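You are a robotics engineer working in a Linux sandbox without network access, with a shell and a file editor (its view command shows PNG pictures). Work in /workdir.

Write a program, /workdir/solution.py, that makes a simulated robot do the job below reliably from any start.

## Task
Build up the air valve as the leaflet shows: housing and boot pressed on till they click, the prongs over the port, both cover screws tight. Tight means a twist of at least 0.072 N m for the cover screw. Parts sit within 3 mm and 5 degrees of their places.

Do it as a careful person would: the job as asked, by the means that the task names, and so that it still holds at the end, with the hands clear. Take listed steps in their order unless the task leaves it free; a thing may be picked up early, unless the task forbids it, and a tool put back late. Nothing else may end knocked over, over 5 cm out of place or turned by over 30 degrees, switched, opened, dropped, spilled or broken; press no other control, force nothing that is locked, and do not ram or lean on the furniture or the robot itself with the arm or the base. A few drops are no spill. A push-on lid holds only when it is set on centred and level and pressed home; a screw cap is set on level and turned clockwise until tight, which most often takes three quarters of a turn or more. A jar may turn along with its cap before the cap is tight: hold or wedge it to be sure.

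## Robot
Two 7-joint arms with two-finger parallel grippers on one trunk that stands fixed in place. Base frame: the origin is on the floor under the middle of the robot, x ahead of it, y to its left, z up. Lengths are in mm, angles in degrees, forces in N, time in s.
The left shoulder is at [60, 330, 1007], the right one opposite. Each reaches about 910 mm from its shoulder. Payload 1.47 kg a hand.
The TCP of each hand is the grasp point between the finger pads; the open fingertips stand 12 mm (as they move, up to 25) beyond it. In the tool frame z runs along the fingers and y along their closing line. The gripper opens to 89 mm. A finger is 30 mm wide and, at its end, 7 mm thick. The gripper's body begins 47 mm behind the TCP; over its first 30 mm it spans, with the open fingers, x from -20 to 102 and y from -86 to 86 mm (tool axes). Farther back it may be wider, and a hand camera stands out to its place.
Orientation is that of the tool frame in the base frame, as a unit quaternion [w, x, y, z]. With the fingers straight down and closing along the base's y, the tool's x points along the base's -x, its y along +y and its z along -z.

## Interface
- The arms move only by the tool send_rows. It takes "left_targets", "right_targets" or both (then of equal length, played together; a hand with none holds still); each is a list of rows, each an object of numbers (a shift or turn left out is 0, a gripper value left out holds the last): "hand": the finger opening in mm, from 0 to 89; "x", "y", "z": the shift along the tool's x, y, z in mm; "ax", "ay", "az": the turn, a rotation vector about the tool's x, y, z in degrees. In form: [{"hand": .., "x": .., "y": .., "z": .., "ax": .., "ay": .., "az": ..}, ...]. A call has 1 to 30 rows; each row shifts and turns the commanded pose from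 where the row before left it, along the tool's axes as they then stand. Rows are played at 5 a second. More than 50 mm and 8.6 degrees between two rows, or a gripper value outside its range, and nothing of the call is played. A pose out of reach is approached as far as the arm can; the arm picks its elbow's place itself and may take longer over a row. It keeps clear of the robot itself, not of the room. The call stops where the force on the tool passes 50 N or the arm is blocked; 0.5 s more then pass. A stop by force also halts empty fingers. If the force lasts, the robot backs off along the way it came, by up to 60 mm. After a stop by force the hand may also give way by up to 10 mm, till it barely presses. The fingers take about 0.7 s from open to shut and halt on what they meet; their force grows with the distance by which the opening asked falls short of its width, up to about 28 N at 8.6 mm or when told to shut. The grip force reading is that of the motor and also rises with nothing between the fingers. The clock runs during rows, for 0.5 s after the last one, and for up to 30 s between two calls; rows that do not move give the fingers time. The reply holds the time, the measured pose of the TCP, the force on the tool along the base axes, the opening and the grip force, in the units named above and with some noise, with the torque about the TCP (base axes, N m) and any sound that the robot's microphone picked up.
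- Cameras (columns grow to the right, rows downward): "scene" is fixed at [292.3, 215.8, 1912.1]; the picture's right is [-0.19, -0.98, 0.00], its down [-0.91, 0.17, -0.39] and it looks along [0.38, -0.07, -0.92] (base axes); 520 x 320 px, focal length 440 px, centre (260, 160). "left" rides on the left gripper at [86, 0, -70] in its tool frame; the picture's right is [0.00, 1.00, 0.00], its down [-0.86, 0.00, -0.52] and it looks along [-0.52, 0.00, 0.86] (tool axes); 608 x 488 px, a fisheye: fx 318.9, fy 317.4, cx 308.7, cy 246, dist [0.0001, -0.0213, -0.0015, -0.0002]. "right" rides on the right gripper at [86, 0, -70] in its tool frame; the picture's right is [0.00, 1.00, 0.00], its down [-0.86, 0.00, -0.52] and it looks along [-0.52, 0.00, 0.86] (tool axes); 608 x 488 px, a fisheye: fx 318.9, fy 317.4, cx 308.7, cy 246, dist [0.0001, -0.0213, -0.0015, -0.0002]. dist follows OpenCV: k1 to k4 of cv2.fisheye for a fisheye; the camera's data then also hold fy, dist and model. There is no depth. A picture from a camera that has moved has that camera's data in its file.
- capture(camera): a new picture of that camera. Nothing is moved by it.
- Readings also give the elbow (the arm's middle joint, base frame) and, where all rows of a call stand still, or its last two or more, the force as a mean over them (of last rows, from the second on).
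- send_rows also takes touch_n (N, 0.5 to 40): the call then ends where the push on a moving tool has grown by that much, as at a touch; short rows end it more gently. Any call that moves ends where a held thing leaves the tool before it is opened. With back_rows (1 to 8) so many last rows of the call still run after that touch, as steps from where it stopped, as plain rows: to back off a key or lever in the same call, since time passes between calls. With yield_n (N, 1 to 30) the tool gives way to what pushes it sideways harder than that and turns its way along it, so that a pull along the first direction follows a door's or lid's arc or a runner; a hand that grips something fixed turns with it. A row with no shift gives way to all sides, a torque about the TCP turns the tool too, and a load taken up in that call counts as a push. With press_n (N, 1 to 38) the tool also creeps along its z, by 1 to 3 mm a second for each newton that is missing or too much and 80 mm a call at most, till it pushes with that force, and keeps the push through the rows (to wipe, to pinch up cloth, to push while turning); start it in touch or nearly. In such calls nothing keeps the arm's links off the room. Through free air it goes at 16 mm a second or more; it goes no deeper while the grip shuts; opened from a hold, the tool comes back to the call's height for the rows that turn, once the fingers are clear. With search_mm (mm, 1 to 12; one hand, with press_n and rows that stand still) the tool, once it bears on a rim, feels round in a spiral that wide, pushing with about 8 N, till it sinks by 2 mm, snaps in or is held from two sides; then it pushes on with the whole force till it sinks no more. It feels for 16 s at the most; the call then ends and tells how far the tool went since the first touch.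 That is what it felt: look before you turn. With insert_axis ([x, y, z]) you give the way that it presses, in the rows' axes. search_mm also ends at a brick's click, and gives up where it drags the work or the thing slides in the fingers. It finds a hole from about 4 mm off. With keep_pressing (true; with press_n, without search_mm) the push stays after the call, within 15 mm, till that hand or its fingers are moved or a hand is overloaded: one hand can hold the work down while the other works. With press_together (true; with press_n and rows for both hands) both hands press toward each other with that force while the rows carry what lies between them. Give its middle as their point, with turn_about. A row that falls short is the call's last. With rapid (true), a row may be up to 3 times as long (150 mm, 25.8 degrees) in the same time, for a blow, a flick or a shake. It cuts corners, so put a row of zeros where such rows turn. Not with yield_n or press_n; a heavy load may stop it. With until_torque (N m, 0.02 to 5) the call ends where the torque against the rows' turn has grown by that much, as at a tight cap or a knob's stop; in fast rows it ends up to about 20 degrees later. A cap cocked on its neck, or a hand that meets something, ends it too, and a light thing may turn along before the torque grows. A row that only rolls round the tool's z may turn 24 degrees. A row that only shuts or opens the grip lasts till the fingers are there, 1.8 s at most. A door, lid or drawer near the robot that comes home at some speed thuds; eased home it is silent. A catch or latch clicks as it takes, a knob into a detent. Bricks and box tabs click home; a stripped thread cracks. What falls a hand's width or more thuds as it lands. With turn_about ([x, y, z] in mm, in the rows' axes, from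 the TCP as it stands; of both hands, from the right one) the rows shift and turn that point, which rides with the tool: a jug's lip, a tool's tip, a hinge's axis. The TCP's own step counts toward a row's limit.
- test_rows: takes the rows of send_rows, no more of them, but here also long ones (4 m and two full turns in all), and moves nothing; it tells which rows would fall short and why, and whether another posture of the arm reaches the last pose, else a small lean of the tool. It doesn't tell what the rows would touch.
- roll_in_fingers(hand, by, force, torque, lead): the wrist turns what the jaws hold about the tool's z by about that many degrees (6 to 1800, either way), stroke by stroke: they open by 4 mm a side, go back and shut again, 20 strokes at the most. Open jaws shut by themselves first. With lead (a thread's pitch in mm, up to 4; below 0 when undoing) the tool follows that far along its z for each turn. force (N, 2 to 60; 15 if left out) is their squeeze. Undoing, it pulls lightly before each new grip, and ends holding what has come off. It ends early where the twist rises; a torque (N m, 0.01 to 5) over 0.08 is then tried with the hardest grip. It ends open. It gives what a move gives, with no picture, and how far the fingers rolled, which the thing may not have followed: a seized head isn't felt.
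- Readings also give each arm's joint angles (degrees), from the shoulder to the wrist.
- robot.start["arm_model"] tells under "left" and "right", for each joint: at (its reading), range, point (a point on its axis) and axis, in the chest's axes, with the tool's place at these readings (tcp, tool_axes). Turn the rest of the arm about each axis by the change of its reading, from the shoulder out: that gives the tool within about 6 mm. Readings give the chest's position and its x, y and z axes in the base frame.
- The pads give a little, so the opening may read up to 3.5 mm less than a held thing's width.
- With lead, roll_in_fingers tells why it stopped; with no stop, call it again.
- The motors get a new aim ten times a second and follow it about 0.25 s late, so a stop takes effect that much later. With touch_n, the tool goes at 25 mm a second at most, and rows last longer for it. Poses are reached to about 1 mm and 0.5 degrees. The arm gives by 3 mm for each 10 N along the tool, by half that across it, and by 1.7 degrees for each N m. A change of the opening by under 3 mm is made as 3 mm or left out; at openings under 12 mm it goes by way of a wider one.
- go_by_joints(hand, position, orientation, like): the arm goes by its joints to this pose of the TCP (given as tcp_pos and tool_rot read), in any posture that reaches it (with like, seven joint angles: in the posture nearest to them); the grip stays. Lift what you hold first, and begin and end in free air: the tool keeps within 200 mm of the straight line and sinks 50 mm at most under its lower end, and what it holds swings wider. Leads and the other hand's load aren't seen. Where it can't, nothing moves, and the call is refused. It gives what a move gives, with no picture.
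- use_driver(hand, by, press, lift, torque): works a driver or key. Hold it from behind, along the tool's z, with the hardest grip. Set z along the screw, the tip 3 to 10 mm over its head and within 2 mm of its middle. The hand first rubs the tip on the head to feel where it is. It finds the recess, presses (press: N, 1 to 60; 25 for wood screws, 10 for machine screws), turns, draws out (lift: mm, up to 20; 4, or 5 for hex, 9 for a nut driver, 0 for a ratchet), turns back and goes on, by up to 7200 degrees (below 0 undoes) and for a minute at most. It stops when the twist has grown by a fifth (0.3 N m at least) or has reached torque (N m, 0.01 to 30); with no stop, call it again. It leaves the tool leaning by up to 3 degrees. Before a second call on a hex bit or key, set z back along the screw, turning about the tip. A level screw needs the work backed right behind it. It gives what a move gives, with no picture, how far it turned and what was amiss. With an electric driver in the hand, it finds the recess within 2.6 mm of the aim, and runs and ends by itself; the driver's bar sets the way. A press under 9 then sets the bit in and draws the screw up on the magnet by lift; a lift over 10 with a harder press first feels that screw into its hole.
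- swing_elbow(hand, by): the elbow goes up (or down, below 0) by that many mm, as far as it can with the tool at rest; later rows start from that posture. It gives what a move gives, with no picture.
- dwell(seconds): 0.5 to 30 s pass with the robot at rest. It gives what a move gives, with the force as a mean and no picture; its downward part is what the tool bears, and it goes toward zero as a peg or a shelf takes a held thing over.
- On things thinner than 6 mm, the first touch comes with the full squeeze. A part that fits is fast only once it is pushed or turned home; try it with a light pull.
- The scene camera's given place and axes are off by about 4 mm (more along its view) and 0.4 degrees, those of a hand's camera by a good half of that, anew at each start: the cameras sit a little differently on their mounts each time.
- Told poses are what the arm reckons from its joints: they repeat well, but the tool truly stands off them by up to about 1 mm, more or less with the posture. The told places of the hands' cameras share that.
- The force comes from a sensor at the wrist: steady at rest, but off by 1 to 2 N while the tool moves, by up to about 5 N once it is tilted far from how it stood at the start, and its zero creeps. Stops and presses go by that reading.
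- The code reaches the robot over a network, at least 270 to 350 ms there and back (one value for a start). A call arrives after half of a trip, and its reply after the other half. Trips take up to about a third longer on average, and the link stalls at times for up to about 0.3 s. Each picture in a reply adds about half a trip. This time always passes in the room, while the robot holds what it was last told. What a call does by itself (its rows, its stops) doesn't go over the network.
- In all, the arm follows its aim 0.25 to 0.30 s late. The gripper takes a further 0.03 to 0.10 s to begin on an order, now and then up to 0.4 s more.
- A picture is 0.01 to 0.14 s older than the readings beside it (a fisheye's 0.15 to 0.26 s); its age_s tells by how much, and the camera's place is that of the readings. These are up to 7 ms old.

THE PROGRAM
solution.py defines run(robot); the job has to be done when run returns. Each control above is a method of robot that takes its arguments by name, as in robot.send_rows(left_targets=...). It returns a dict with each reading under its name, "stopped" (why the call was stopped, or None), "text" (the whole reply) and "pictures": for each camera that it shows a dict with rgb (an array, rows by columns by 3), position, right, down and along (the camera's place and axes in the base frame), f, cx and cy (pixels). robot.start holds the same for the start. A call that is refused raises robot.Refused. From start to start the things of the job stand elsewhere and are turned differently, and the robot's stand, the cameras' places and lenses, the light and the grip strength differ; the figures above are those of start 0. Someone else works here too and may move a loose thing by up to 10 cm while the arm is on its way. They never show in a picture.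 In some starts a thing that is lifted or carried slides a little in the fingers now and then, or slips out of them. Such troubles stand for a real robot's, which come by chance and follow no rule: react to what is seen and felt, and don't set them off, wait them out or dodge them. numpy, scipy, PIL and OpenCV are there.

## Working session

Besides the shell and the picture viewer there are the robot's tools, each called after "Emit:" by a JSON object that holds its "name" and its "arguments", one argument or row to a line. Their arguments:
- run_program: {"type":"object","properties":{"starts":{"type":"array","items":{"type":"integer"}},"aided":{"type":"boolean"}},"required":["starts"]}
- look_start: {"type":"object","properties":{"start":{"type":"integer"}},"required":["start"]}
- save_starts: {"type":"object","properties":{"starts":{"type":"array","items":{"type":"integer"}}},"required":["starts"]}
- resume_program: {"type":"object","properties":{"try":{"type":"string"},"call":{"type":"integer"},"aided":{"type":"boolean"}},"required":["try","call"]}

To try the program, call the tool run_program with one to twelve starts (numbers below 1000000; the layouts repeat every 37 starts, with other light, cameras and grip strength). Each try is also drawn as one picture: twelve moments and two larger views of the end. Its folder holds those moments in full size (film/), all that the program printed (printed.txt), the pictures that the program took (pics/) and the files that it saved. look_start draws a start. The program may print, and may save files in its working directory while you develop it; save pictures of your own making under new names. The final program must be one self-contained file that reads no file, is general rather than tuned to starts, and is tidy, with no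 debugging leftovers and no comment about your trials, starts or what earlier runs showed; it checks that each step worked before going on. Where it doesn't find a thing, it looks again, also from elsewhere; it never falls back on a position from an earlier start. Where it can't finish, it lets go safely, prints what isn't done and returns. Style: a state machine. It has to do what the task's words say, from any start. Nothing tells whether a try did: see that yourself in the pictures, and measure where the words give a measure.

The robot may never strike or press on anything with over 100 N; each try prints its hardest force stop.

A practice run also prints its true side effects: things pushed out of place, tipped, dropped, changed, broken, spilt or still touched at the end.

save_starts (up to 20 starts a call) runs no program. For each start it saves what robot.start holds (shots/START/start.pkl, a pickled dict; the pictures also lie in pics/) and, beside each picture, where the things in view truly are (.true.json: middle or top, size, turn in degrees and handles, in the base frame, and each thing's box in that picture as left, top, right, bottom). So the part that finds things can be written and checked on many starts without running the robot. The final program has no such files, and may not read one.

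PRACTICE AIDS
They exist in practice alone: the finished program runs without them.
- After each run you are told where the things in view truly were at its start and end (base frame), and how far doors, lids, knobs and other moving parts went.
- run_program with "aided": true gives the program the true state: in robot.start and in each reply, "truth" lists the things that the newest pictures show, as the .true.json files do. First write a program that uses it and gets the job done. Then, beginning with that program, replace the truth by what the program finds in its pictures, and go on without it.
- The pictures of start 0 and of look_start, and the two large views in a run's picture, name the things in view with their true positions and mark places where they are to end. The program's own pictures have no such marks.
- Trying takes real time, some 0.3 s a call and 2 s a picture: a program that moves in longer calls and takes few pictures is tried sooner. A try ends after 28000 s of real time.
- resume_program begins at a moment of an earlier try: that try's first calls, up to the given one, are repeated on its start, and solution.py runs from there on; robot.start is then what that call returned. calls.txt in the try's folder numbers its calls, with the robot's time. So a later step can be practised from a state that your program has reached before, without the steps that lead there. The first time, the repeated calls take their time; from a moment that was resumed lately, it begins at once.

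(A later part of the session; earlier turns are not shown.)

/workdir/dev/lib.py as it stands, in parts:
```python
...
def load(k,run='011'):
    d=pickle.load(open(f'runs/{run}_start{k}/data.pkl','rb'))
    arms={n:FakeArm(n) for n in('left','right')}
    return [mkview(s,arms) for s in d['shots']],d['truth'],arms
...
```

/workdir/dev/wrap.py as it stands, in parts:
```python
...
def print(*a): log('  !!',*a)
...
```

```bash
cd /workdir; cat src/b2_models.py | sed -n 1,72p; n=$(grep -n '^#' runs/038_start64/log.txt | grep -m1 'dust boot' | cut -d: -f1); tail -n +$n runs/038_start64/log.txt | grep -v '^   fit d\|refine\|examine' | cut -c1-230
```

```text
def spring(outer, inner, height):
    """A coil spring; its end coils taper, so its edges show a little short of its ends."""
    shape = Shape([(inner + 0.8, 1), (outer - 0.8, 1), (outer, 2.8), (outer, height - 2.8),
                   (outer - 0.8, height - 1), (inner + 0.8, height - 1), (inner, height - 2.8),
                   (inner, 2.8)])
    ends = [at_height(circle((outer + inner) / 2), z) for z in (0, height)]
    shape.skin, shape.height = np.vstack([shape.skin, *ends]), height
    return shape


SCREW_HOLES = [(2.3, 46.5), (2.3, -46.5)]
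QUARTER = np.array([(31.8, 3), (31, 8), (29.9, 14), (29.9, 25.3), (28.5, 28.5), (25.3, 29.9),
                    (14, 29.9), (8, 31), (3, 31.8)])
FLANGE_OUTLINE = mirrored(np.vstack([QUARTER, QUARTER[::-1] * [-1, 1]]))
FLANGE = Shape(plates=[(FLANGE_OUTLINE, [circle(24.3)]
                        + [circle(1.8, c) for c in lattice(*[[-23.8, 23.8]] * 2)], 0, 0)])
INLET_SPRING = spring(12.1, 9.1, 29.4)
PISTON_SPRING = spring(14.6, 11.3, 34.4)
POPPET = Shape([(0, 0), (8.75, 0), (8.75, 14), (16.1, 14), (15.9, 16.5), (5.8, 16.5), (5.8, 35.3),
                (5, 36.5), (0, 36.5)])
GASKET = Shape(tube(31.9, 24.9, 1.8))
PISTON = Shape([(0, 0), (11, 0), (11, 12), (30.4, 12), (30.4, 22.8), (6.9, 22.8), (6.9, 45.3),
                (0, 45.3)])
BUFFER = Shape(tube(17, 7.5, 13))
RING = Shape(tube(18.9, 7.4, 4.3))
PLUNGER = Shape(tube(6, 0, 37.2), step=1.5)
BOOT = Shape([(12.6, 0), (16.3, 0), (16.3, 10.5), (9.3, 21), (6.1, 21), (6.1, 17), (12.6, 9)])
SCREW = Shape([(0, 0), (1.9, 0), (1.9, 14), (4.2, 14), (4.2, 18), (0, 18)], step=1.0)
HOUSING = Shape(
    [(15.5, 0), (22, 0), (22, 7), (36, 7), (36, 48), (31.6, 48), (31.6, 11), (21.3, 11),
     (21.3, 27.4), (15.5, 27.4)],
    [(mirrored([(49, 7.2), (45.7, 11.5), (40.2, 16.9), (35.6, 24.6), (26.6, 35.1), (24.7, 48.7),
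                (21.6, 52.2), (7, 62.2), (2.3, 64), (-2, 62.2), (-17.6, 50.5), (-52.7, 52),
                (-54.6, 50.2), (-55, 39), (-53, 37.1), (-23.1, 34.3), (-29.6, 28.3),
                (-35.4, 20.6), (-39.2, 12), (-40.8, 4)]),
      [circle(36)] + [circle(2.8, c) for c in SCREW_HOLES], 48.5, 55.4)], step=2.5)
COVER = Shape(
    [(6.4, 0), (35, 0), (35, 4), (23.7, 4.5), (23.7, 21.7), (11.8, 21.7), (11.8, 30.2),
     (6.4, 30.2)],
    [(mirrored([(37.9, 11.6), (29.3, 30.3), (8.1, 57), (-3.5, 57), (-26.8, 32.8), (-39.4, 14.6),
                (-52, 7.3)]),
      [circle(6.4)] + [circle(2.6, c) for c in SCREW_HOLES], 4, 8.4)], step=2.5)

DRIVER = Shape([(0, 0), (2.5, 0), (2.5, 103), (12.5, 103), (13, 125), (16, 165), (16, 194),
                (12, 203), (0, 203)], step=3.0)

# The board with its holders (x, y, radius, bore), and the valve body in the frame of its flange.
HOLDERS = [(50, 300, 17.5, 11.5), (-61, 240, 11, 0), (-62, 174, 9, 0), (-62, 112, 15.5, 9.3),
           (45, 165, 14.5, 0), (-27.5, -130, 10, 2.5), (-27.5, -178, 10, 2.5),
           (0, -252, 12.5, 6.4), (62, -252, 7, 0)]
RAILS = [(-91, -18, 326.5), (-91, -18, 303), (40, 84, -308), (40, 84, -328)]
BOARD = Shape(plates=[(rectangle(-105, 105, -360, 360), [], -12, 0)]
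              + [(circle(r, (x, y)), [circle(bore, (x, y))] * (bore > 0), 0, 12)
                 for x, y, r, bore in HOLDERS]
              + [(rectangle(x0, x1, y - 2.7, y + 2.7), [], 0, 8) for x0, x1, y in RAILS], step=2.5)
BODY = Shape([(0, -50), (29, -50), (29, -1), (22, -1), (22, -14.5), (12.5, -22.5), (12.5, -41.5),
              (0, -41.5)],
             [(FLANGE_OUTLINE, [circle(22.6)], -6, 0),
              (rectangle(-36, 36, -52, 48), [circle(26)], -80, -2.5),
              (rectangle(-66, -30, -18, 18), [], -66, -30),
              (rectangle(-38, 38, -62, 60), [], -97.5, -65),
              (rectangle(-51, 51, -70, 70), [], -97.5, -80),
              (rectangle(-60, 59, -18, 18), [], -97.5, -86),
              (rectangle(-18, 18, -78, 78), [], -97.5, -86)], step=2.5)
LEAFLET = Shape(plates=[(rectangle(0, 297, -210, 210), [], 0, 0)], step=3.0)
LEAFLET_LEAN = turn([0, -62.5, 0])
LEAFLET_STAND = np.vstack([lattice(span(-3, 297, 2), span(-216, 216, 2), [0]), *(
    lattice(span(1.92 * depth, 297, 3), [-216, 216], [-depth]) for depth in range(3, 150, 3))])
TABLE_TOP, BOARD_TOP, RAIL_TOP = 740.0, 752.0, 760.0
FLANGE_ON_BOARD = pose([5, 0, 98])
COVER_TOP = 54.9        # of its plate, in the flange's frame
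#83 LOCATE dust boot call 713 t 1668
   at [ -71.6 -390.5  -12. ] tilt 0.0 TRUE-me [-0.   0.3 -0.5] tilt 0/0
#84 PICK dust boot call 719 t 1680
   seat(r s0 tau10 pt10 tw-68>24 o10 c1.4)
   feel 0 tool-goal [ 0.5  0.5 -0.3] F [-1.3  0.1  0. ] gap 40.8
   in hand gap 29.1 0.47 gf 2.6 d [-0.6 -0.1 -0.4] [-2.4 -0.1 -0.2] TRUE-me [-0.2  0.2  0.1] tilt 1/3
#85 AIM dust boot call 729 t 1698
   in hand gap 29.1 0.42 gf 2.7 d [-0.2  0.1 -0.2] [ 1.4 -0.1  0.3] TRUE-me [ 0.7  0.8 -0.3] tilt 1/1
#86 SEAT dust boot call 732 t 1706
   feel 1 tool-goal [0.2 0.8 3.5] F [-1.5 -0.3  0.6] gap 32.5
   lowered [0. 0.] -> [0.3 0.8 0.9]
#87 VERIFY dust boot call 741 t 1722
   at [ 0.3  0.6 69.4] tilt 1.9 TRUE-me [ 0.8  0.2 -0.7] tilt 0/2
#88 PRESS dust boot call 747 t 1732
     [750] send_rows: heard: snap
   feel 1 tool-goal [ 0.2 -0.1  4.4] F [-1.1 -0.5  0.8] gap 15.2
   pressed 20 d [ 0.3 -0.2 -0.5] z 965.8 F [-7.9 -3.9 19.9] gap 16.4 t 1744
   eased z 965.8 F [-3.4 -1.5  9.9]
   pressed 27 d [ 0.   0.  -0.3] z 965.5 F [-10.1  -4.9  27. ] gap 15.9 t 1751
   eased z 965.8 F [-4.1 -1.1 16.3]
   pressed 34 d [-0.2  0.5 -0.2] z 965.6 F [-10.9  -4.5  34.4] gap 18.0 t 1758
   eased z 966.0 F [-5.3 -1.8 20.7]
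     [766] send_rows: stopped in row 2 (right hand): the held thing left the tool; the commanded pose is now the measured one
  !! PRESS: the right hand was stopped: stopped in row 2 (right hand): the held thing left the tool; the commanded pose is now the measured one
#89 RECOVER dust boot call 766 t 1763
#90 VERIFY dust boot call 767 t 1765
   at [ 1.2  1.1 68.9] tilt 1.1 TRUE-me [-0.1  0.7 -0.2] tilt 0/1
#91 PRESS dust boot call 773 t 1775
   feel 1 tool-goal [0.6 0.2 4.7] F [-1.  -0.1  0.5] gap 14.8
   pressed 20 d [ 0.  -0.1 -0.4] z 966.2 F [-7.8 -3.6 20.4] gap 15.6 t 1786
   eased z 966.2 F [-3.4 -1.5  9.8]
   pressed 27 d [ 0.   0.  -0.1] z 966.1 F [-9.8 -5.  26.4] gap 15.9 t 1793
   eased z 966.2 F [-5.9 -2.5 15.4]
   pressed 34 d [-0.2  0.  -0.2] z 966.0 F [-13.5  -6.5  33.8] gap 16.8 t 1800
   eased z 966.0 F [-7.5 -3.6 19.2]
#92 VERIFY dust boot call 792 t 1805
   at [ 1.1  1.5 69.9] tilt 2.2 TRUE-me [ 0.9  0.3 -1.2] tilt 0/2
#93 PRESS dust boot call 798 t 1816
   feel 1 tool-goal [ 0.4 -0.3  4.3] F [-1.2  0.   0.9] gap 15.6
   pressed 20 d [ 0.  -0.1 -0.4] z 965.8 F [-7.5 -3.7 20.1] gap 16.4 t 1836
   eased z 965.9 F [-4.2 -2.2 10.4]
   pressed 27 d [ 0.1 -0.1 -0.2] z 965.7 F [-9.7 -4.8 26.6] gap 16.4 t 1843
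   eased z 965.8 F [-5.7 -2.4 15. ]
   pressed 34 d [-0.2  0.4 -0.3] z 965.5 F [-13.2  -6.2  34. ] gap 17.2 t 1850
   eased z 965.7 F [-7.4 -3.5 21. ]
     [817] send_rows: stopped in row 2 (right hand): the held thing left the tool; the commanded pose is now the measured one
  !! PRESS: the right hand was stopped: stopped in row 2 (right hand): the held thing left the tool; the commanded pose is now the measured one
#94 RECOVER dust boot call 817 t 1855
#95 VERIFY dust boot call 818 t 1857
   at [ 1.9  1.7 69.2] tilt 0.9 TRUE-me [ 0.3  0.1 -0.5] tilt 0/1
#96 FINISH  call 827 t 1874
  !! Not done: press home the dust boot
END t 1891.0 calls 828
```

```bash
cd /workdir; n=$(grep -n '^#' runs/038_start69/log.txt | grep -m1 'dust boot' | cut -d: -f1); tail -n +$n runs/038_start69/log.txt | grep -v '^   fit d\|refine\|examine' | sed -E 's/ \| [^|]*stops so far[^|]*//; s/; the commanded pose is now the measured one//' | grep -v 'send_rows: [^|]*stops so far[^|]*$' | cut -c1-200 | head -50; grep -h 'stops so far' runs/038_start69/log.txt | head -3 | cut -c1-300; for s in 41 42 46 51 53 57; do echo == $s; awk '/^#/{p=($2=="PRESS")} p' runs/038_start$s/log.txt | grep -v 'eased\|!!' | cut -c1-120; done
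```

```text
#115 LOCATE dust boot call 1112 t 2436
   at [ -13.2 -345.5    0. ] tilt 0.0 TRUE-me [ 0.2 -1.2 -0.5] tilt 0/0
#116 PICK dust boot call 1118 t 2450
   seat(r s0 tau10 pt10 tw-38>28 o10 c1.1)
   feel 0 tool-goal [ 0.5  0.4 -0.3] F [ 0.8 -0.7  0.1] gap 40.8
   in hand gap 29.1 0.47 gf 2.7 d [-0.3  0.  -0.1] [ 0.4 -0.1  0. ] TRUE-me [ 0.1 -0.7 -0.8] tilt 0/0
#117 AIM dust boot call 1129 t 2469
   in hand gap 29.1 0.45 gf 2.7 d [ 0.2 -0.   0.1] [-0.3 -0.1 -0. ] TRUE-me [ 0.1 -0.2 -0.8] tilt 1/0
#118 SEAT dust boot call 1132 t 2476
   feel 1 tool-goal [0.  0.1 3.3] F [ 0.6 -1.2  0.4] gap 32.8
   lowered [0. 0.] -> [-0.1 -0.   0.8]
#119 VERIFY dust boot call 1139 t 2489
   at [ 0.1  1.1 68.5] tilt 0.5 TRUE-me [ 0.8 -0.8 -0.1] tilt 0/0
#120 PRESS dust boot call 1145 t 2500
     [1148] send_rows: heard: snap
   feel 1 tool-goal [0.3 0.5 4.4] F [ 0.1 -1.2  0.8] gap 15.1
   pressed 20 d [ 0.2 -0.6 -0.8] z 965.7 F [-5.9 -4.4 19.4] gap 16.1 t 2520
   eased z 965.9 F [-3.3 -3.1 10.2]
   pressed 27 d [ 0.3 -0.3 -0.3] z 965.6 F [-9.3 -6.4 26.9] gap 16.4 t 2527
   eased z 966.0 F [-2.  -2.5 14.9]
   pressed 34 d [ 0.1 -0.1 -0.3] z 965.7 F [-9.3 -6.3 33.3] gap 15.6 t 2534
   eased z 965.8 F [-3.7 -3.3 20.9]
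     [1164] send_rows: stops so far: 1, the hardest at 50 N | stopped in row 2 (right hand): the held thing left the tool
  !! PRESS: the right hand was stopped: stopped in row 2 (right hand): the held thing left the tool
#121 RECOVER dust boot call 1164 t 2539
#122 VERIFY dust boot call 1166 t 2542
   at [ 1.2  2.2 70.8] tilt 2.0 TRUE-me [ 1.  -1.2 -2.3] tilt 0/2
#123 PRESS dust boot call 1172 t 2552
   feel 1 tool-goal [0.2 0.2 4.6] F [ 0.2 -1.5  0.8] gap 14.8
   pressed 20 d [ 0.5 -1.1 -1. ] z 965.7 F [-5.4 -5.4 19.5] gap 16.1 t 2577
   eased z 966.0 F [-1.9 -3.2 11. ]
   pressed 27 d [ 0.2 -0.4 -0.4] z 965.6 F [-7.5 -6.2 26.7] gap 16.4 t 2583
   eased z 965.9 F [-4.  -4.3 15.4]
   pressed 34 d [ 0.  -0.2 -0.3] z 965.6 F [-11.1  -8.1  34.3] gap 16.4 t 2590
   eased z 965.8 F [-5.3 -5.4 19.2]
     [1195] send_rows: stops so far: 1, the hardest at 50 N | stopped in row 2 (right hand): the held thing left the tool
  !! PRESS: the right hand was stopped: stopped in row 2 (right hand): the held thing left the tool
#124 RECOVER dust boot call 1195 t 2596
#125 VERIFY dust boot call 1196 t 2597
   at [ 1.4  2.1 68.5] tilt 1.0 TRUE-me [ 0.4 -0.8 -0.1] tilt 0/1
#126 PRESS dust boot call 1205 t 2616
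   feel 1 tool-goal [-0.1 -0.2  4.3] F [ 0.7 -1.1  0.6] gap 15.1
   pressed 20 d [ 0.2 -0.5 -0.8] z 965.6 F [-6.3 -5.7 20. ] gap 16.1 t 2644
   eased z 965.8 F [-2.5 -3.7 11.2]
   pressed 27 d [ 0.   0.  -0.3] z 965.5 F [-8.9 -7.  27.6] gap 16.1 t 2650
   eased z 965.7 F [-4.6 -4.9 15.6]
   pressed 34 d [-0.1 -0.2 -0.2] z 965.5 F [-9.9 -7.8 33.7] gap 16.4 t 2657
   eased z 965.6 F [-6.  -5.9 19.8]
     [1228] send_rows: stops so far: 1, the hardest at 50 N | stopped in row 2 (right hand): the held thing left the tool
  !! PRESS: the right hand was stopped: stopped in row 2 (right hand): the held thing left the tool
     [321] send_rows: stops so far: 1, the hardest at 50 N | stopped in row 1 (right hand): the force on the tool passed its limit at 50 N (the readings are from after the stop); the commanded pose is now the measured one
     [322] send_rows: stops so far: 1, the hardest at 50 N
     [323] send_rows: stops so far: 1, the hardest at 50 N
== 41
#36 PRESS piston housing call 317 t 677
   feel 1 tool-goal [0.  0.1 5.3] F [ 0.6 -0.3  0.7] gap 75.6
     [326] send_rows: heard: snap
   pressed 20 d [ 0.4  0.3 -6.6] z 911.9 F [-5.5 -4.5 18.1] gap 87.6 t 701
     [327] send_rows: stopped in row 1 (right hand): the held thing left the tool; the commanded pose is now the measure
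#86 PRESS dust boot call 805 t 1962
   feel 1 tool-goal [ 0.1 -0.   5.1] F [ 0.6 -0.7 -0.4] gap 14.8
     [810] send_rows: heard: snap
   pressed 20 d [ 0.2  0.2 -1.7] z 963.5 F [-6.1 -4.7 19.7] gap 15.3 t 1975
== 42
#25 PRESS piston housing call 232 t 483
   feel 1 tool-goal [-0.  -0.3  5. ] F [-0.2  0.1  1. ] gap 76.0
     [238] send_rows: heard: snap
   pressed 20 d [ 1.3 -0.7 -0.3] z 918.0 F [-8.2  2.3 21. ] gap 73.3 t 498
     [243] send_rows: stopped in row 2 (left hand): the held thing left the tool; the commanded pose is now the measured
#80 PRESS dust boot call 735 t 1690
   feel 1 tool-goal [ 0.2 -0.1  5.1] F [-0.2 -0.1  0.7] gap 15.1
     [740] send_rows: heard: snap
   pressed 20 d [ 0.2 -0.1 -1.6] z 963.6 F [-7.   2.7 20.4] gap 15.6 t 1704
== 46
#23 PRESS piston housing call 205 t 413
   feel 1 tool-goal [-0.1  0.8  4.9] F [0.7 0.2 0.3] gap 76.1
     [212] send_rows: heard: snap
   pressed 20 d [ 1.2  0.2 -1.5] z 916.6 F [-3.2 -2.2 19.8] gap 75.6 t 434
     [214] send_rows: stopped in row 2 (right hand): the held thing left the tool; the commanded pose is now the measure
== 51
#25 PRESS piston housing call 215 t 462
   feel 1 tool-goal [ 0.4 -0.3  5.5] F [-0.3  0.7  0.5] gap 76.0
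     [219] send_rows: heard: snap
   pressed 20 d [ 0.2  0.3 -1.7] z 917.2 F [-4.7  2.9 19.3] gap 76.7 t 474
     [220] send_rows: stopped in row 1 (left hand): the held thing left the tool; the commanded pose is now the measured
#86 PRESS dust boot call 890 t 2100
   feel 1 tool-goal [-0.2 -0.4  5. ] F [1.1 0.8 1.3] gap 13.7
     [897] send_rows: heard: snap
   pressed 20 d [ 0.6  0.4 -1.8] z 964.5 F [-2.2  2.7 20.1] gap 14.0 t 2120
== 53
#28 PRESS piston housing call 239 t 493
   feel 1 tool-goal [-0.3  0.3  5.2] F [0.2 0.1 0.5] gap 75.9
     [243] send_rows: heard: snap
   pressed 20 d [0.6 1.5 0. ] z 918.3 F [-4. -2. 17.] gap 72.1 t 504
     [248] send_rows: stopped in row 2 (right hand): the held thing left the tool; the commanded pose is now the measure
#87 PRESS dust boot call 716 t 1711
   feel 1 tool-goal [-0.2  0.3  5.1] F [-0.3  0.   1. ] gap 15.1
     [720] send_rows: heard: snap
   pressed 20 d [ 0.3  0.  -1.8] z 963.3 F [-8.1 -3.8 19.9] gap 15.9 t 1723
== 57
#30 PRESS piston housing call 294 t 589
   feel 1 tool-goal [-0.  -0.3  5.7] F [-0.1  0.   0.1] gap 76.0
     [302] send_rows: heard: snap
   pressed 20 d [ 0.8 -2.5 -3.2] z 915.7 F [-3.3  1.7 16. ] gap 79.6 t 608
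     [303] send_rows: stopped in row 1 (left hand): the held thing left the tool; the commanded pose is now the measured
```

```bash
cd /workdir; n=$(grep -n '^#' runs/038_start46/log.txt | grep -m1 'valve piston' | cut -d: -f1); tail -n +$n runs/038_start46/log.txt | grep -v '^   fit d\|refine\|examine' | sed -E 's/; the commanded pose is now the measured one//' | cut -c1-330 | head -36;  n=$(grep -n '^#' runs/038_start67/log.txt | grep -m1 'fibre gasket' | cut -d: -f1); tail -n +$n runs/038_start67/log.txt | grep -v '^   fit d\|refine\|examine' | sed -E 's/; the commanded pose is now the measured one//' | cut -c1-330 | head -30
```

```text
#35 LOCATE valve piston call 292 t 583
   at [151.8 284.9 -12. ] tilt 0.0 TRUE-me [0.1 0.  0.3] tilt 0/0
#36 PICK valve piston call 299 t 600
   seat(l s0 tau10 pt10 tw-12>-35 o10 c0.5)
   feel 0 tool-goal [-0.  -0.1 -0.1] F [0.4 0.7 1.3] gap 24.5
   in hand gap 13.9 0.65 gf 27.8 d [-0.2 -0.2  0. ] [ 0.4 -0.4 -0.1] TRUE-me [ 0.2 -0.1  1. ] tilt 1/1
#37 AIM valve piston call 310 t 618
     [311] send_rows: left hand out of reach, approached as far as the arm can: row 12 (row 12: joint 1 at its end (1 is at the shoulder); short by 22.0 mm and 2.0 degrees)
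  !! AIM: the left hand fell short
#38 RECOVER valve piston call 311 t 622
     [312] send_rows: left hand out of reach, approached as far as the arm can: row 1 (row 1: joint 1 at its end (1 is at the shoulder); short by 5.0 mm and 0.0 degrees)
#39 PUT_DOWN valve piston call 312 t 623
   in hand gap 13.9 0.61 gf 28.0 d [0.1 0.1 0.1] [-0.1 -0.3  0. ] TRUE-me [ 0.1 -0.1  0.4] tilt 1/0
   feel 1 tool-goal [ 0.7 -0.5  3.9] F [0.8 0.5 1.3] gap 13.7
#40 LOCATE valve piston call 319 t 636
   at [ 11.5 233.3   0. ] tilt 0.0 TRUE-me [-0.6  0.6  0.3] tilt 0/0
#41 PICK valve piston call 328 t 652
   seat(l s0 tau10 pt10 tw-19>-35 o10 c0.5)
   feel 0 tool-goal [ 0.2 -0.1  0.3] F [0.6 0.5 1.1] gap 23.5
   in hand gap 13.9 0.55 gf 27.9 d [ 0.  -0.1  0.2] [ 0.4 -0.4 -0.1] TRUE-me [-0.4 -0.2  0.9] tilt 0/1
#42 AIM valve piston call 340 t 672
     [341] send_rows: left hand out of reach, approached as far as the arm can: row 10 (row 10: joint 1 at its end (1 is at the shoulder); short by 5.0 mm and 0.0 degrees)
  !! AIM: the left hand fell short
#43 RECOVER valve piston call 341 t 677
     [342] send_rows: left hand out of reach, approached as far as the arm can: row 1 (row 1: joint 1 at its end (1 is at the shoulder); short by 4.0 mm and 0.0 degrees)
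#44 PUT_DOWN valve piston call 342 t 679
   in hand gap 13.9 0.63 gf 27.7 d [-0.  -0.   0.1] [ 0.1 -0.4 -0.2] TRUE-me [-0.5  0.   0.5] tilt 1/0
   feel 1 tool-goal [-0.8 -0.3  3.9] F [0.2 0.7 0.7] gap 13.9
#45 LOCATE valve piston call 349 t 692
   at [  9.6 233.5   0. ] tilt 0.0 TRUE-me [0.3 0.4 0.3] tilt 0/0
#46 PICK valve piston call 361 t 716
   seat(l s0 tau10 pt10 tw-12>-35 o10 c0.5)
   feel 0 tool-goal [ 0.   0.4 -0. ] F [0.5 0.8 1.4] gap 23.5
   in hand gap 13.9 0.61 gf 27.9 d [-0.4  0.3  0.1] [-1.1 -0.6  1.8] TRUE-me [-0.2  0.3  0.2] tilt 1/1
#47 AIM valve piston call 371 t 731
     [372] send_rows: left hand out of reach, approached as far as the arm can: row 10 (row 10: joint 1 at its end (1 is at the shoulder); short by 7.0 mm and 1.0 degrees)
#19 LOCATE fibre gasket call 182 t 400
   at [-55.1 314.9   8. ] tilt 0.0 TRUE-me [0.4 0.3 0.1] tilt 0/0
#20 PICK fibre gasket call 189 t 416
   seat(l s0 tau0 pt0 tw-2>-30 o10 c0.0)
   feel 0 tool-goal [-0.1  0.2  0.6] F [0.5 0.2 0.2] gap 74.0
   in hand gap 64.0 0.65 gf 28.4 d [-0.5  0.4 -0.3] [-0.5 -0.2 -0.1] TRUE-me [0.8 0.2 0.2] tilt 0/1
#21 AIM fibre gasket call 201 t 434
     [202] send_rows: left hand out of reach, approached as far as the arm can: row 13 (row 13: joint 1 at its end (1 is at the shoulder); short by 23.0 mm and 2.0 degrees)
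  !! AIM: the left hand fell short
#22 RECOVER fibre gasket call 202 t 439
     [203] send_rows: left hand out of reach, approached as far as the arm can: row 1 (row 1: joint 1 at its end (1 is at the shoulder); short by 4.0 mm and 0.0 degrees)
#23 PUT_DOWN fibre gasket call 203 t 440
   in hand gap 64.0 0.66 gf 28.0 d [0.2 0.2 0.2] [ 0.3 -0.1 -0.2] TRUE-me [0.1 0.1 0.3] tilt 1/1
   feel 1 tool-goal [ 0.5 -0.4  3.7] F [0.2 0.  0.6] gap 64.0
#24 LOCATE fibre gasket call 210 t 453
   at [-54.9 314.9   8. ] tilt 0.0 TRUE-me [0.1 0.3 0.1] tilt 0/0
#25 PICK fibre gasket call 219 t 471
   seat(l s0 tau0 pt0 tw-5>-30 o10 c0.0)
   feel 0 tool-goal [ 0.2  0.3 -0.5] F [0.3 0.5 0. ] gap 74.0
   in hand gap 63.6 0.65 gf 27.4 d [-0.   0.3  0.1] [-1.5 -0.3  0.2] TRUE-me [0.2 0.8 0.2] tilt 1/1
#26 AIM fibre gasket call 229 t 486
     [230] send_rows: left hand out of reach, approached as far as the arm can: row 13 (row 13: joint 1 at its end (1 is at the shoulder); short by 25.0 mm and 2.0 degrees)
  !! AIM: the left hand fell short
#27 RECOVER fibre gasket call 230 t 491
     [231] send_rows: left hand out of reach, approached as far as the arm can: row 1 (row 1: joint 1 at its end (1 is at the shoulder); short by 4.0 mm and 0.0 degrees)
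#28 PUT_DOWN fibre gasket call 231 t 492
   in hand gap 63.6 0.65 gf 27.6 d [-0.1 -0.3  0.1] [ 0.3 -0.1 -0.2] TRUE-me [0.1 0.7 0.5] tilt 1/1
   feel 1 tool-goal [-0.7 -0.1  4. ] F [0.2 0.  0.7] gap 63.6
#29 LOCATE fibre gasket call 238 t 505
   at [-55.7 314.3   8. ] tilt 0.0 TRUE-me [-0.1 -0.1  0.1] tilt 0/0
```

```bash
cd /workdir; python3 -c "
import pickle,numpy as np
s=pickle.load(open('shots/0/start.pkl','rb'))
for a in ('left','right'):
    m=s['arm_model'][a]
    for k in m: print(a,k,m[k])
"; sed -n 305,314p runs/038_start46/calls.txt | cut -c1-400; grep -h 'out of reach' runs/038_start*/log.txt | sed -E 's/.*(left|right) hand out of reach.*\(row [0-9]+: ([^;]*);.*/\1 \2/' | cut -c1-100 | sort | uniq -c;  grep -c 'out of reach' runs/038_start*/log.txt
```

```text
left at [81.0, -46.02, -46.18, 126.72, -31.43, 89.02, -134.27]
left range [[-175.0, 175.0], [-116.0, 118.0], [-175.0, 175.0], [-3.0, 181.0], [-175.0, 175.0], [-95.0, 178.0], [-175.0, 175.0]]
left point [[60.0, 330.0, 0.0], [60.0, 330.0, 0.0], [27.0, 538.3, 203.4], [68.4, 519.3, 229.6], [337.2, 301.7, 290.4], [337.2, 301.7, 290.4], [390.6, 247.4, 193.5]]
left axis [[0.0, 0.0, -1.0], [0.9877, 0.1565, 0.0], [0.1126, -0.7108, -0.6943], [0.6055, 0.6032, -0.5192], [-0.6988, 0.7151, 0.0158], [0.7152, 0.6989, 0.0026], [-0.0028, -0.0008, 1.0]]
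left slides [False, False, False, False, False, False, False]
left tcp [391.0, 247.6, 43.7]
left tool_axes [[-1.0, -0.0012, -0.0028], [-0.0012, 1.0, 0.0008], [0.0028, 0.0008, -1.0]]
right at [-49.7, -16.04, 15.93, 116.38, 4.4, 79.01, 144.92]
right range [[-175.0, 175.0], [-116.0, 118.0], [-175.0, 175.0], [-3.0, 181.0], [-175.0, 175.0], [-95.0, 178.0], [-175.0, 175.0]]
right point [[60.0, -330.0, 0.0], [60.0, -330.0, 0.0], [7.6, -268.3, 281.6], [50.0, -295.9, 295.5], [340.2, -493.3, 306.7], [340.2, -493.3, 306.7], [402.4, -537.2, 209.8]]
right axis [[0.0, 0.0, 1.0], [0.7626, 0.6469, 0.0], [-0.1787, 0.2107, 0.9611], [0.5627, 0.8232, -0.0759], [0.8025, -0.5659, -0.1891], [0.5762, 0.8173, -0.0006], [0.0009, -0.0014, -1.0]]
right slides [False, False, False, False, False, False, False]
right tcp [402.6, -537.4, 60.0]
right tool_axes [[-1.0, 0.0019, -0.0009], [0.0019, 1.0, -0.0014], [0.0009, -0.0014, -1.0]]
305 612.5 s send_rows
306 613.7 s send_rows
307 615.0 s send_rows
308 616.4 s send_rows
309 617.6 s send_rows
310 617.9 s capture
311 622.3 s send_rows
312 623.4 s send_rows
313 627.6 s send_rows
314 628.6 s send_rows
     32 left joint 1 at its end (1 is at the shoulder)
runs/038_start37/log.txt:0
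runs/038_start38/log.txt:0
runs/038_start41/log.txt:0
runs/038_start42/log.txt:0
runs/038_start46/log.txt:16
runs/038_start51/log.txt:0
runs/038_start53/log.txt:0
runs/038_start57/log.txt:0
runs/038_start62/log.txt:0
runs/038_start64/log.txt:0
runs/038_start67/log.txt:16
runs/038_start69/log.txt:0
```

```bash
cd /workdir; for s in 38 41 69; do echo == $s; awk '/^#/{p=($3=="fibre")} p' runs/038_start$s/log.txt | grep -v '^   fit d\|examine\|refine 1' | sed -E 's/; the commanded pose is now the measured one//' | cut -c1-150 | head -34; done
```

```text
== 38
#21 LOCATE fibre gasket call 224 t 521
   at [-54.9 314.4   8. ] tilt 0.0 TRUE-me [ 0.3 -0.2  0.1] tilt 0/0
#22 PICK fibre gasket call 230 t 541
   seat(l s0 tau0 pt0 tw11>-25 o10 c0.0)
   refine 3 f1.63 s1.10 d [ 0.1  0.1 -0.1]
   feel 0 tool-goal [0.1 0.3 1. ] F [0.  0.2 0.6] gap 73.6
   in hand gap 62.7 0.58 gf 27.4 d [-0.4 -0.6 -0.5] [ 1.8 -0.7 -0.7] TRUE-me [0.9 0.5 1.3] tilt 1/1
#23 AIM fibre gasket call 242 t 561
     [243] send_rows: stopped in row 12 (left hand): the held thing left the tool
  !! AIM: the left hand was stopped: stopped in row 12 (left hand): the held thing left the tool
#24 RECOVER fibre gasket call 243 t 565
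#25 VERIFY fibre gasket call 245 t 568
  !! The fibre gasket is not on its seat.
#26 SURVEY fibre gasket call 251 t 579
    gasket[-15 111]t0 housing[122 157]t23 spring[102 374]t0 piston[ 49 299]t0 buffer[  63 -252]t1 ring[  63 -319]t0 cover[  49 -150]t0 screw[-154  -79
#27 LOCATE fibre gasket call 276 t 625
   at [-14.7 111.3   0. ] tilt 0.0 TRUE-me [ 0.1 -0.   0.1] tilt 0/0
#28 PICK fibre gasket call 286 t 666
   RELAY(l s1 tau5 pt5 tw140>-40 o3 c11.8) ->t0 [-153.7 -138.4]
   seat(l s1 tau5 pt5 tw140>-25 o3 c10.7)
   feel 0 tool-goal [-0.4  0.3  0.3] F [-0.1  0.2  0.4] gap 66.9
   refine 4 f1.58 s0.95 d [ 0.  -0.1  0.1]
   feel 1 tool-goal [ 0.4 -0.1  2.2] F [-0.3  0.3  1.3] gap 66.9
  !! PICK: the fingers did not close well on the fibre gasket
#29 RECOVER fibre gasket call 297 t 696
#30 LOCATE fibre gasket call 298 t 697
   at [-12.2 110.6   0. ] tilt 0.0 TRUE-me [-0.4 -0.4  0.1] tilt 0/0
#31 PICK fibre gasket call 308 t 722
   RELAY(l s1 tau0 pt0 tw132>-40 o3 c13.7) ->t0 [-153.7 -138.4]
   seat(l s1 tau0 pt0 tw132>-25 o3 c12.7)
   feel 0 tool-goal [ 0.4 -0.1 -0.6] F [-0.3 -0.1  0.4] gap 66.9
   refine 4 f1.56 s1.02 d [ 0.  -0.1  0.1]
   feel 1 tool-goal [0.6 0.2 2.3] F [0.4 0.3 1.1] gap 66.9
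     [319] send_rows: stops so far: 1, the hardest at 50 N | stopped in row 1 (left hand): the force on the tool passed its limit at 50 N (the reading
== 41
#12 LOCATE fibre gasket call 137 t 295
   at [-55.2 314.6   8. ] tilt 0.0 TRUE-me [ 0.1 -0.5  0.1] tilt 0/0
#13 PICK fibre gasket call 144 t 312
   seat(l s0 tau0 pt0 tw1>-30 o10 c0.0)
   refine 3 f1.75 s1.24 d [-0.1  0.   0. ]
   feel 0 tool-goal [-0.3 -0.4  0.7] F [-0.2  0.1  1.1] gap 73.6
     [150] send_rows: stopped in row 1 (left hand): the held thing left the tool
  !! PICK: the fingers did not close well on the fibre gasket
#14 RECOVER fibre gasket call 151 t 326
#15 LOCATE fibre gasket call 152 t 328
   at [-51.5 332.    7.6] tilt 14.6 TRUE-me [-0.6 -0.1 -0.5] tilt 15/15
#16 PICK fibre gasket call 158 t 338
   seat(l s0 tau5 pt11 tw60>-30 o10 c0.4)
   refine 3 f1.68 s1.18 d [-0. -0.  0.]
   feel 0 tool-goal [ 0.3  0.2 -0.1] F [-0.3  0.1  0.9] gap 73.6
  !! PICK: the fingers did not close well on the fibre gasket
#17 RECOVER fibre gasket call 167 t 359
#18 LOCATE fibre gasket call 168 t 361
  !! The fibre gasket is not where it was.
   at [-47.  365.8  -2. ] tilt 19.1 TRUE-me [-0.1  0.1  0.2] tilt 161/19
#19 LOCATE fibre gasket call 177 t 380
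   at [-47.1 365.9  -2.1] tilt 19.1 TRUE-me [0.  0.  0.2] tilt 161/19
#20 PICK fibre gasket call 186 t 401
   seat(l s0 tau10 pt10 tw110>-30 o10 c1.0)
   refine 4 f1.76 s1.27 d [ 0.1 -0.1  0.1]
   feel 0 tool-goal [ 0.6 -0.4  0.5] F [0.1 0.5 0.7] gap 73.6
  !! PICK: the fingers did not close well on the fibre gasket
#21 RECOVER fibre gasket call 193 t 416
#22 SURVEY fibre gasket call 194 t 418
    gasket[-71 354]t15 housing[ 42 164]t0 spring[141 170]t0 piston[ 83 381]t32 buffer[  62 -253]t0 ring[  62 -319]t0 cover[  99 -159]t0 screw[-106    
#23 LOCATE fibre gasket call 219 t 460
   at [-72.1 354.    1.8] tilt 15.0 TRUE-me [ 0.1 -0.1 -0.6] tilt 165/15
#24 PICK fibre gasket call 232 t 506
   seat(l s0 tau10 pt24 tw-50>-30 o10 c1.3)
== 69
#30 LOCATE fibre gasket call 245 t 582
   at [-54.7 314.9   8. ] tilt 0.0 TRUE-me [-0.3 -0.6  0.1] tilt 0/0
#31 PICK fibre gasket call 252 t 599
   seat(l s0 tau10 pt10 tw28>-30 o10 c0.9)
   refine 3 f1.79 s1.10 d [-0.  -0.2  0.2]
   feel 0 tool-goal [ 0.3 -0.   0.7] F [-1.1  0.2  0.6] gap 74.1
  !! PICK: the fingers did not close well on the fibre gasket
#32 RECOVER fibre gasket call 260 t 615
#33 LOCATE fibre gasket call 261 t 616
   at [-52.1 311.    8. ] tilt 0.0 TRUE-me [ 0.1 -0.7  0.1] tilt 0/0
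#34 PICK fibre gasket call 267 t 626
   seat(l s0 tau10 pt10 tw-34>-30 o10 c0.8)
   refine 3 f1.79 s1.09 d [ 0.  -0.   0.1]
   feel 0 tool-goal [ 0.3  0.6 -0.6] F [-1.2  0.4  0.7] gap 74.1
  !! PICK: the fingers did not close well on the fibre gasket
#35 RECOVER fibre gasket call 274 t 640
#36 LOCATE fibre gasket call 275 t 642
   at [-68.4 285.7   6.2] tilt 10.8 TRUE-me [-0.6 -0.2 -1.1] tilt 10/11
#37 PICK fibre gasket call 284 t 659
   seat(l s0 tau10 pt2 tw-99>-30 o10 c0.9)
   refine 4 f1.78 s1.21 d [-0.   0.  -0.1]
   feel 0 tool-goal [0.1 0.2 0.1] F [-1.   0.3  0.8] gap 73.6
     [290] send_rows: stopped in row 1 (left hand): the held thing left the tool
  !! PICK: the fingers did not close well on the fibre gasket
#38 RECOVER fibre gasket call 291 t 676
#39 LOCATE fibre gasket call 292 t 677
   at [-94.  291.6   3.7] tilt 14.0 TRUE-me [-0.7 -0.3 -0.6] tilt 14/14
#40 PICK fibre gasket call 301 t 696
   seat(r s0 tau23 pt27 tw93>5 o10 c1.6)
   refine 4 f1.88 s1.17 d [-1.5  0.3 -0.3]
   feel 0 tool-goal [-0.7 -0.5  0.1] F [ 0.1 -1.   0.3] gap 73.6
     [321] send_rows: stops so far: 1, the hardest at 50 N | stopped in row 1 (right hand): the force on the tool passed its limit at 50 N (the readin
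     [322] send_rows: stops so far: 1, the hardest at 50 N
  !! PICK: the fingers did not close well on the fibre gasket
```

```bash
cd /workdir; for s in 37 62; do echo == $s; awk '/^#/{p=($3=="inlet" && $4=="spring")} p' runs/038_start$s/log.txt | grep -v '^   fit d\|examine\|refine 1' | sed -E 's/; the commanded pose is now the measured one//' | cut -c1-150 | head -40; done; for s in 38 41 42 46 51 53 57 64 67 69; do echo == $s; awk '/^#/{p=($3=="inlet" && $4=="spring")} p' runs/038_start$s/log.txt | grep 'seat(\|RELAY\|lowered\|!!\|  at.*tilt' | tail -4| cut -c1-110 ; done
```

```text
== 37
#1 SURVEY inlet spring call 36 t 81
    spring[-72 206]t0 poppet[-62 112]t0 gasket[-55 315]t0 housing[ 74 202]t0 spring[-85 398]t0 piston[ 77 318]t0 buffer[  75 -262]t0 ring[  62 -318]t0
#5 LOCATE inlet spring call 82 t 198
   at [-72.3 206.   -0. ] tilt 0.0 TRUE-me [0.4 0.4 0.3] tilt 0/0
#6 PICK inlet spring call 88 t 209
   seat(l s0 tau42 pt42 tw-47>75 o10 c4.2)
   refine 3 f0.74 s0.97 d [ 0.2  0.  -0.1]
   feel 0 tool-goal [ 0.6 -0.2  0. ] F [0.6 0.6 0.5] gap 33.9
   in hand gap 24.4 0.39 gf 27.7 d [0.4 0.5 0.4] [-1.2 -0.1  1. ] TRUE-me [-0.4  0.5  1.4] tilt 0/1
#7 AIM inlet spring call 98 t 225
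   in hand gap 24.4 0.6 gf 28.2 d [-0.4 -0.1 -2.6] [ 0.6  7.6 -0.6] TRUE-me [-0.7 -2.  -1.6] tilt 1/8
   in hand gap 24.4 0.45 gf 27.7 d [ 0.2 -0.2  0.4] [ 0.8  0.  -0.9] TRUE-me [-0.2 -1.4 -0.4] tilt 8/1
#8 SEAT inlet spring call 105 t 239
   feel 1 tool-goal [ 0.6  0.7 22.2] F [ 0.   0.  -1.3] gap 24.4
   lowered [0. 0.] -> [ 0.6  0.8 19.7]
   feel 1 tool-goal [ 0.5  0.  23.1] F [ 0.2  0.3 -1. ] gap 24.4
   lowered [ 0.  -0.2] -> [ 0.5 -0.1 20.6]
   feel 1 tool-goal [ 0.3  0.3 23. ] F [ 0.3  0.6 -1.2] gap 24.4
   lowered [-0.5 -0.2] -> [-0.3 -0.2 20.6]
   feel 1 tool-goal [ 0.2  0.2 23.7] F [ 0.2  0.6 -1.4] gap 24.4
   lowered [ 0.  -1.2] -> [ 0.2 -0.9 21.2]
   feel 1 tool-goal [ 0.5  0.5 21.9] F [ 0.5  0.9 -0.7] gap 24.4
   feel 1 tool-goal [ 0.8 -0.3 22.2] F [ 0.   0.5 -0.7] gap 24.4
   lowered [-0.5  0.8] -> [ 0.2  0.6 19.7]
   feel 1 tool-goal [ 0.2  0.1 23.9] F [-0.1  0.4 -1.2] gap 24.4
   lowered [-0.8 -1.2] -> [-0.5 -1.4 21.5]
   in hand gap 24.4 0.53 gf 28.1 d [3.9 0.1 0.6] [-0.4 15.1 -0.1] TRUE-me [-0.8 -3.6  2.4] tilt 8/15
#9 AIM inlet spring call 138 t 289
   in hand gap 24.4 0.43 gf 28.2 d [2.5 0.3 1.1] [-0.3  0.5  0.6] TRUE-me [-0.6 -3.4  6.4] tilt 22/1
   in hand gap 24.4 0.45 gf 28.1 d [1.3 0.2 0.5] [-0.5  0.3  0.1] TRUE-me [-1.3 -2.8  7.8] tilt 23/1
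#10 SEAT inlet spring call 144 t 298
   feel 1 tool-goal [-0.3  1.3 14.2] F [ 0.6  0.2 -1.4] gap 24.4
   lowered [0. 0.] -> [-0.3  1.3 11.7]
#11 VERIFY inlet spring call 151 t 312
   at [ -1.    1.5 -39.9] tilt 1.2 TRUE-me [ 1.8  2.1 13.4] tilt 46/1
== 62
#1 SURVEY inlet spring call 36 t 81
    spring[-113  388]t0 poppet[-56 136]t0 gasket[-55 316]t0 housing[ 65 195]t0 spring[ 33 403]t85 piston[ 50 301]t0 buffer[  63 -252]t0 ring[  63 -318
#2 LOCATE inlet spring call 61 t 125
   at [-112.9  387.   -12. ] tilt 0.0 TRUE-me [-0.2 -0.6  0.3] tilt 0/0
#3 PICK inlet spring call 68 t 162
   seat(l s0 tau42 pt42 tw38>-135 o10 c4.3)
   refine 3 f0.84 s1.06 d [-0.1  0.1 -0. ]
   feel 0 tool-goal [ 0.4 -0.  -0.6] F [ 0.7 -0.9 -0.2] gap 34.4
   in hand gap 24.3 0.48 gf 28.0 d [ 1.2 -0.2 -1. ] [ 1.5  8.6 -1.7] TRUE-me [-0.5 -2.2  0.5] tilt 1/9
#4 AIM inlet spring call 78 t 179
   in hand gap 24.3 0.33 gf 28.0 d [0.  0.2 0.1] [-0.3 -0.   0.2] TRUE-me [0.5 1.  0.1] tilt 9/0
#5 SEAT inlet spring call 82 t 191
   feel 1 tool-goal [-0.2 -0.6 19.9] F [-0.1  0.2  0.5] gap 24.0
   lowered [0. 0.] -> [-0.1 -0.7 17.4]
#6 VERIFY inlet spring call 88 t 202
  !! The inlet spring is not on its seat.
   at [ -1.2   1.4 -32.9] tilt 19.8 TRUE-me [1.  0.1 5.3] tilt 27/20
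#7 PICK inlet spring call 94 t 216
  !! PICK: no way was found to take the inlet spring
#8 RECOVER inlet spring call 94 t 216
#9 VERIFY inlet spring call 95 t 230
  !! The inlet spring is not on its seat.
   at [ -0.2   1.9 -31.2] tilt 20.0 TRUE-me [ 0.3 -0.6  3.6] tilt 27/20
#10 PICK inlet spring call 107 t 255
  !! PICK: no way was found to take the inlet spring
#11 RECOVER inlet spring call 107 t 255
#12 VERIFY inlet spring call 108 t 279
  !! The inlet spring is not on its seat.
   at [  2.1   2.3 -27.9] tilt 24.8 TRUE-me [-0.7 -0.6  0.8] tilt 27/25
   cpu 27
#13 PICK inlet spring call 120 t 305
  !! PICK: no way was found to take the inlet spring
#14 RECOVER inlet spring call 120 t 305
#15 FINISH inlet spring call 121 t 333
  !! Not done: fit the inlet spring, fit the inlet poppet, fit the fibre gasket, fit the piston housing, fit the piston spring, fit the valve piston, 
END t 338.5 calls 122
== 38
   at [-156.  -137.4  -12. ] tilt 0.0 TRUE-me [ 0.4 -0.4  0.3] tilt 0/0
   seat(l s0 tau42 pt42 tw-99>55 o10 c4.2)
   lowered [0. 0.] -> [ 0.3 -1.2 16.4]
   at [  0.6   1.8 -42.7] tilt 2.9 TRUE-me [-0.9 -1.9  1.1] tilt 0/3
== 41
   at [-13.5 386.7 -12. ] tilt 0.0 TRUE-me [-0.6 -0.5  0.3] tilt 0/0
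   seat(l s0 tau42 pt42 tw54>-125 o10 c4.3)
   lowered [0. 0.] -> [ 0.1 -0.5  8.9]
   at [ -1.7   0.4 -42.5] tilt 3.5 TRUE-me [ 0.9 -0.6  1. ] tilt 0/4
== 42
   at [-90.4 210.4  -0. ] tilt 0.0 TRUE-me [-0.3  0.4  0.3] tilt 0/0
   seat(l s0 tau42 pt42 tw39>35 o10 c3.9)
   lowered [0. 0.] -> [-1.   0.3  9.4]
   at [ -1.1   0.8 -43.3] tilt 1.8 TRUE-me [-0.   0.1  1.7] tilt 0/2
== 46
   at [-94.9 180.9  -0. ] tilt 0.0 TRUE-me [-0.2  0.1  0.3] tilt 0/0
   seat(r s0 tau42 pt42 tw132>105 o10 c4.4)
   lowered [0. 0.] -> [ 0.4  0.2 11. ]
   at [ -0.4  -0.1 -42. ] tilt 0.8 TRUE-me [-0.5 -0.2  0.5] tilt 0/1
== 51
   at [-59.7 379.8 -12. ] tilt 0.0 TRUE-me [0.2 0.3 0.3] tilt 0/0
   seat(l s0 tau42 pt42 tw72>-115 o10 c4.3)
   lowered [0. 0.] -> [-0.1 -0.7 16.9]
   at [ -0.9   1.4 -41.9] tilt 2.6 TRUE-me [-0.1  0.1  0.1] tilt 0/3
== 53
   at [-62.1 381.9 -12. ] tilt 0.0 TRUE-me [-0.   0.6  0.3] tilt 0/0
   seat(l s0 tau42 pt42 tw20>-135 o10 c4.2)
   lowered [0. 0.] -> [0.3 0.1 9.2]
   at [ -1.6   0.  -43.3] tilt 2.3 TRUE-me [0.9 0.3 1.8] tilt 0/2
== 57
   at [145.3 126.9 -12. ] tilt 0.0 TRUE-me [-0.1  0.5  0.3] tilt 0/0
   seat(l s0 tau42 pt42 tw62>25 o10 c4.8)
   lowered [0. 0.] -> [-0.1 -0.2  9.9]
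   at [  1.6  -2.1 -41.7] tilt 4.5 TRUE-me [-0.7  1.6  0.1] tilt 0/5
== 64
   at [-86.8 182.9  -0. ] tilt 0.0 TRUE-me [0.1 0.  0.3] tilt 0/0
   seat(l s0 tau42 pt42 tw50>-135 o10 c4.5)
   lowered [0. 0.] -> [ 0.7  0.3 10.3]
   at [ -1.5   0.5 -41.8] tilt 2.6 TRUE-me [1.2 0.2 0.2] tilt 0/3
== 67
   at [-153.7   11.3  -12. ] tilt 0.0 TRUE-me [-0.1  0.9  0.3] tilt 180/0
   seat(r s0 tau42 pt42 tw95>115 o10 c4.2)
   lowered [0. 0.] -> [ 0.8 -0.1 10.4]
   at [ -2.2   2.1 -42.5] tilt 5.4 TRUE-me [1.4 0.  0.9] tilt 180/5
== 69
   at [ 79.6 266.7   0. ] tilt 0.0 TRUE-me [-0.6 -0.4  0.3] tilt 0/0
   seat(l s0 tau42 pt42 tw70>15 o10 c5.1)
   lowered [0. 0.] -> [ 0.4  0.2 10.3]
   at [ -1.5   0.  -42. ] tilt 2.7 TRUE-me [-0.1  0.4  0.2] tilt 0/3
```

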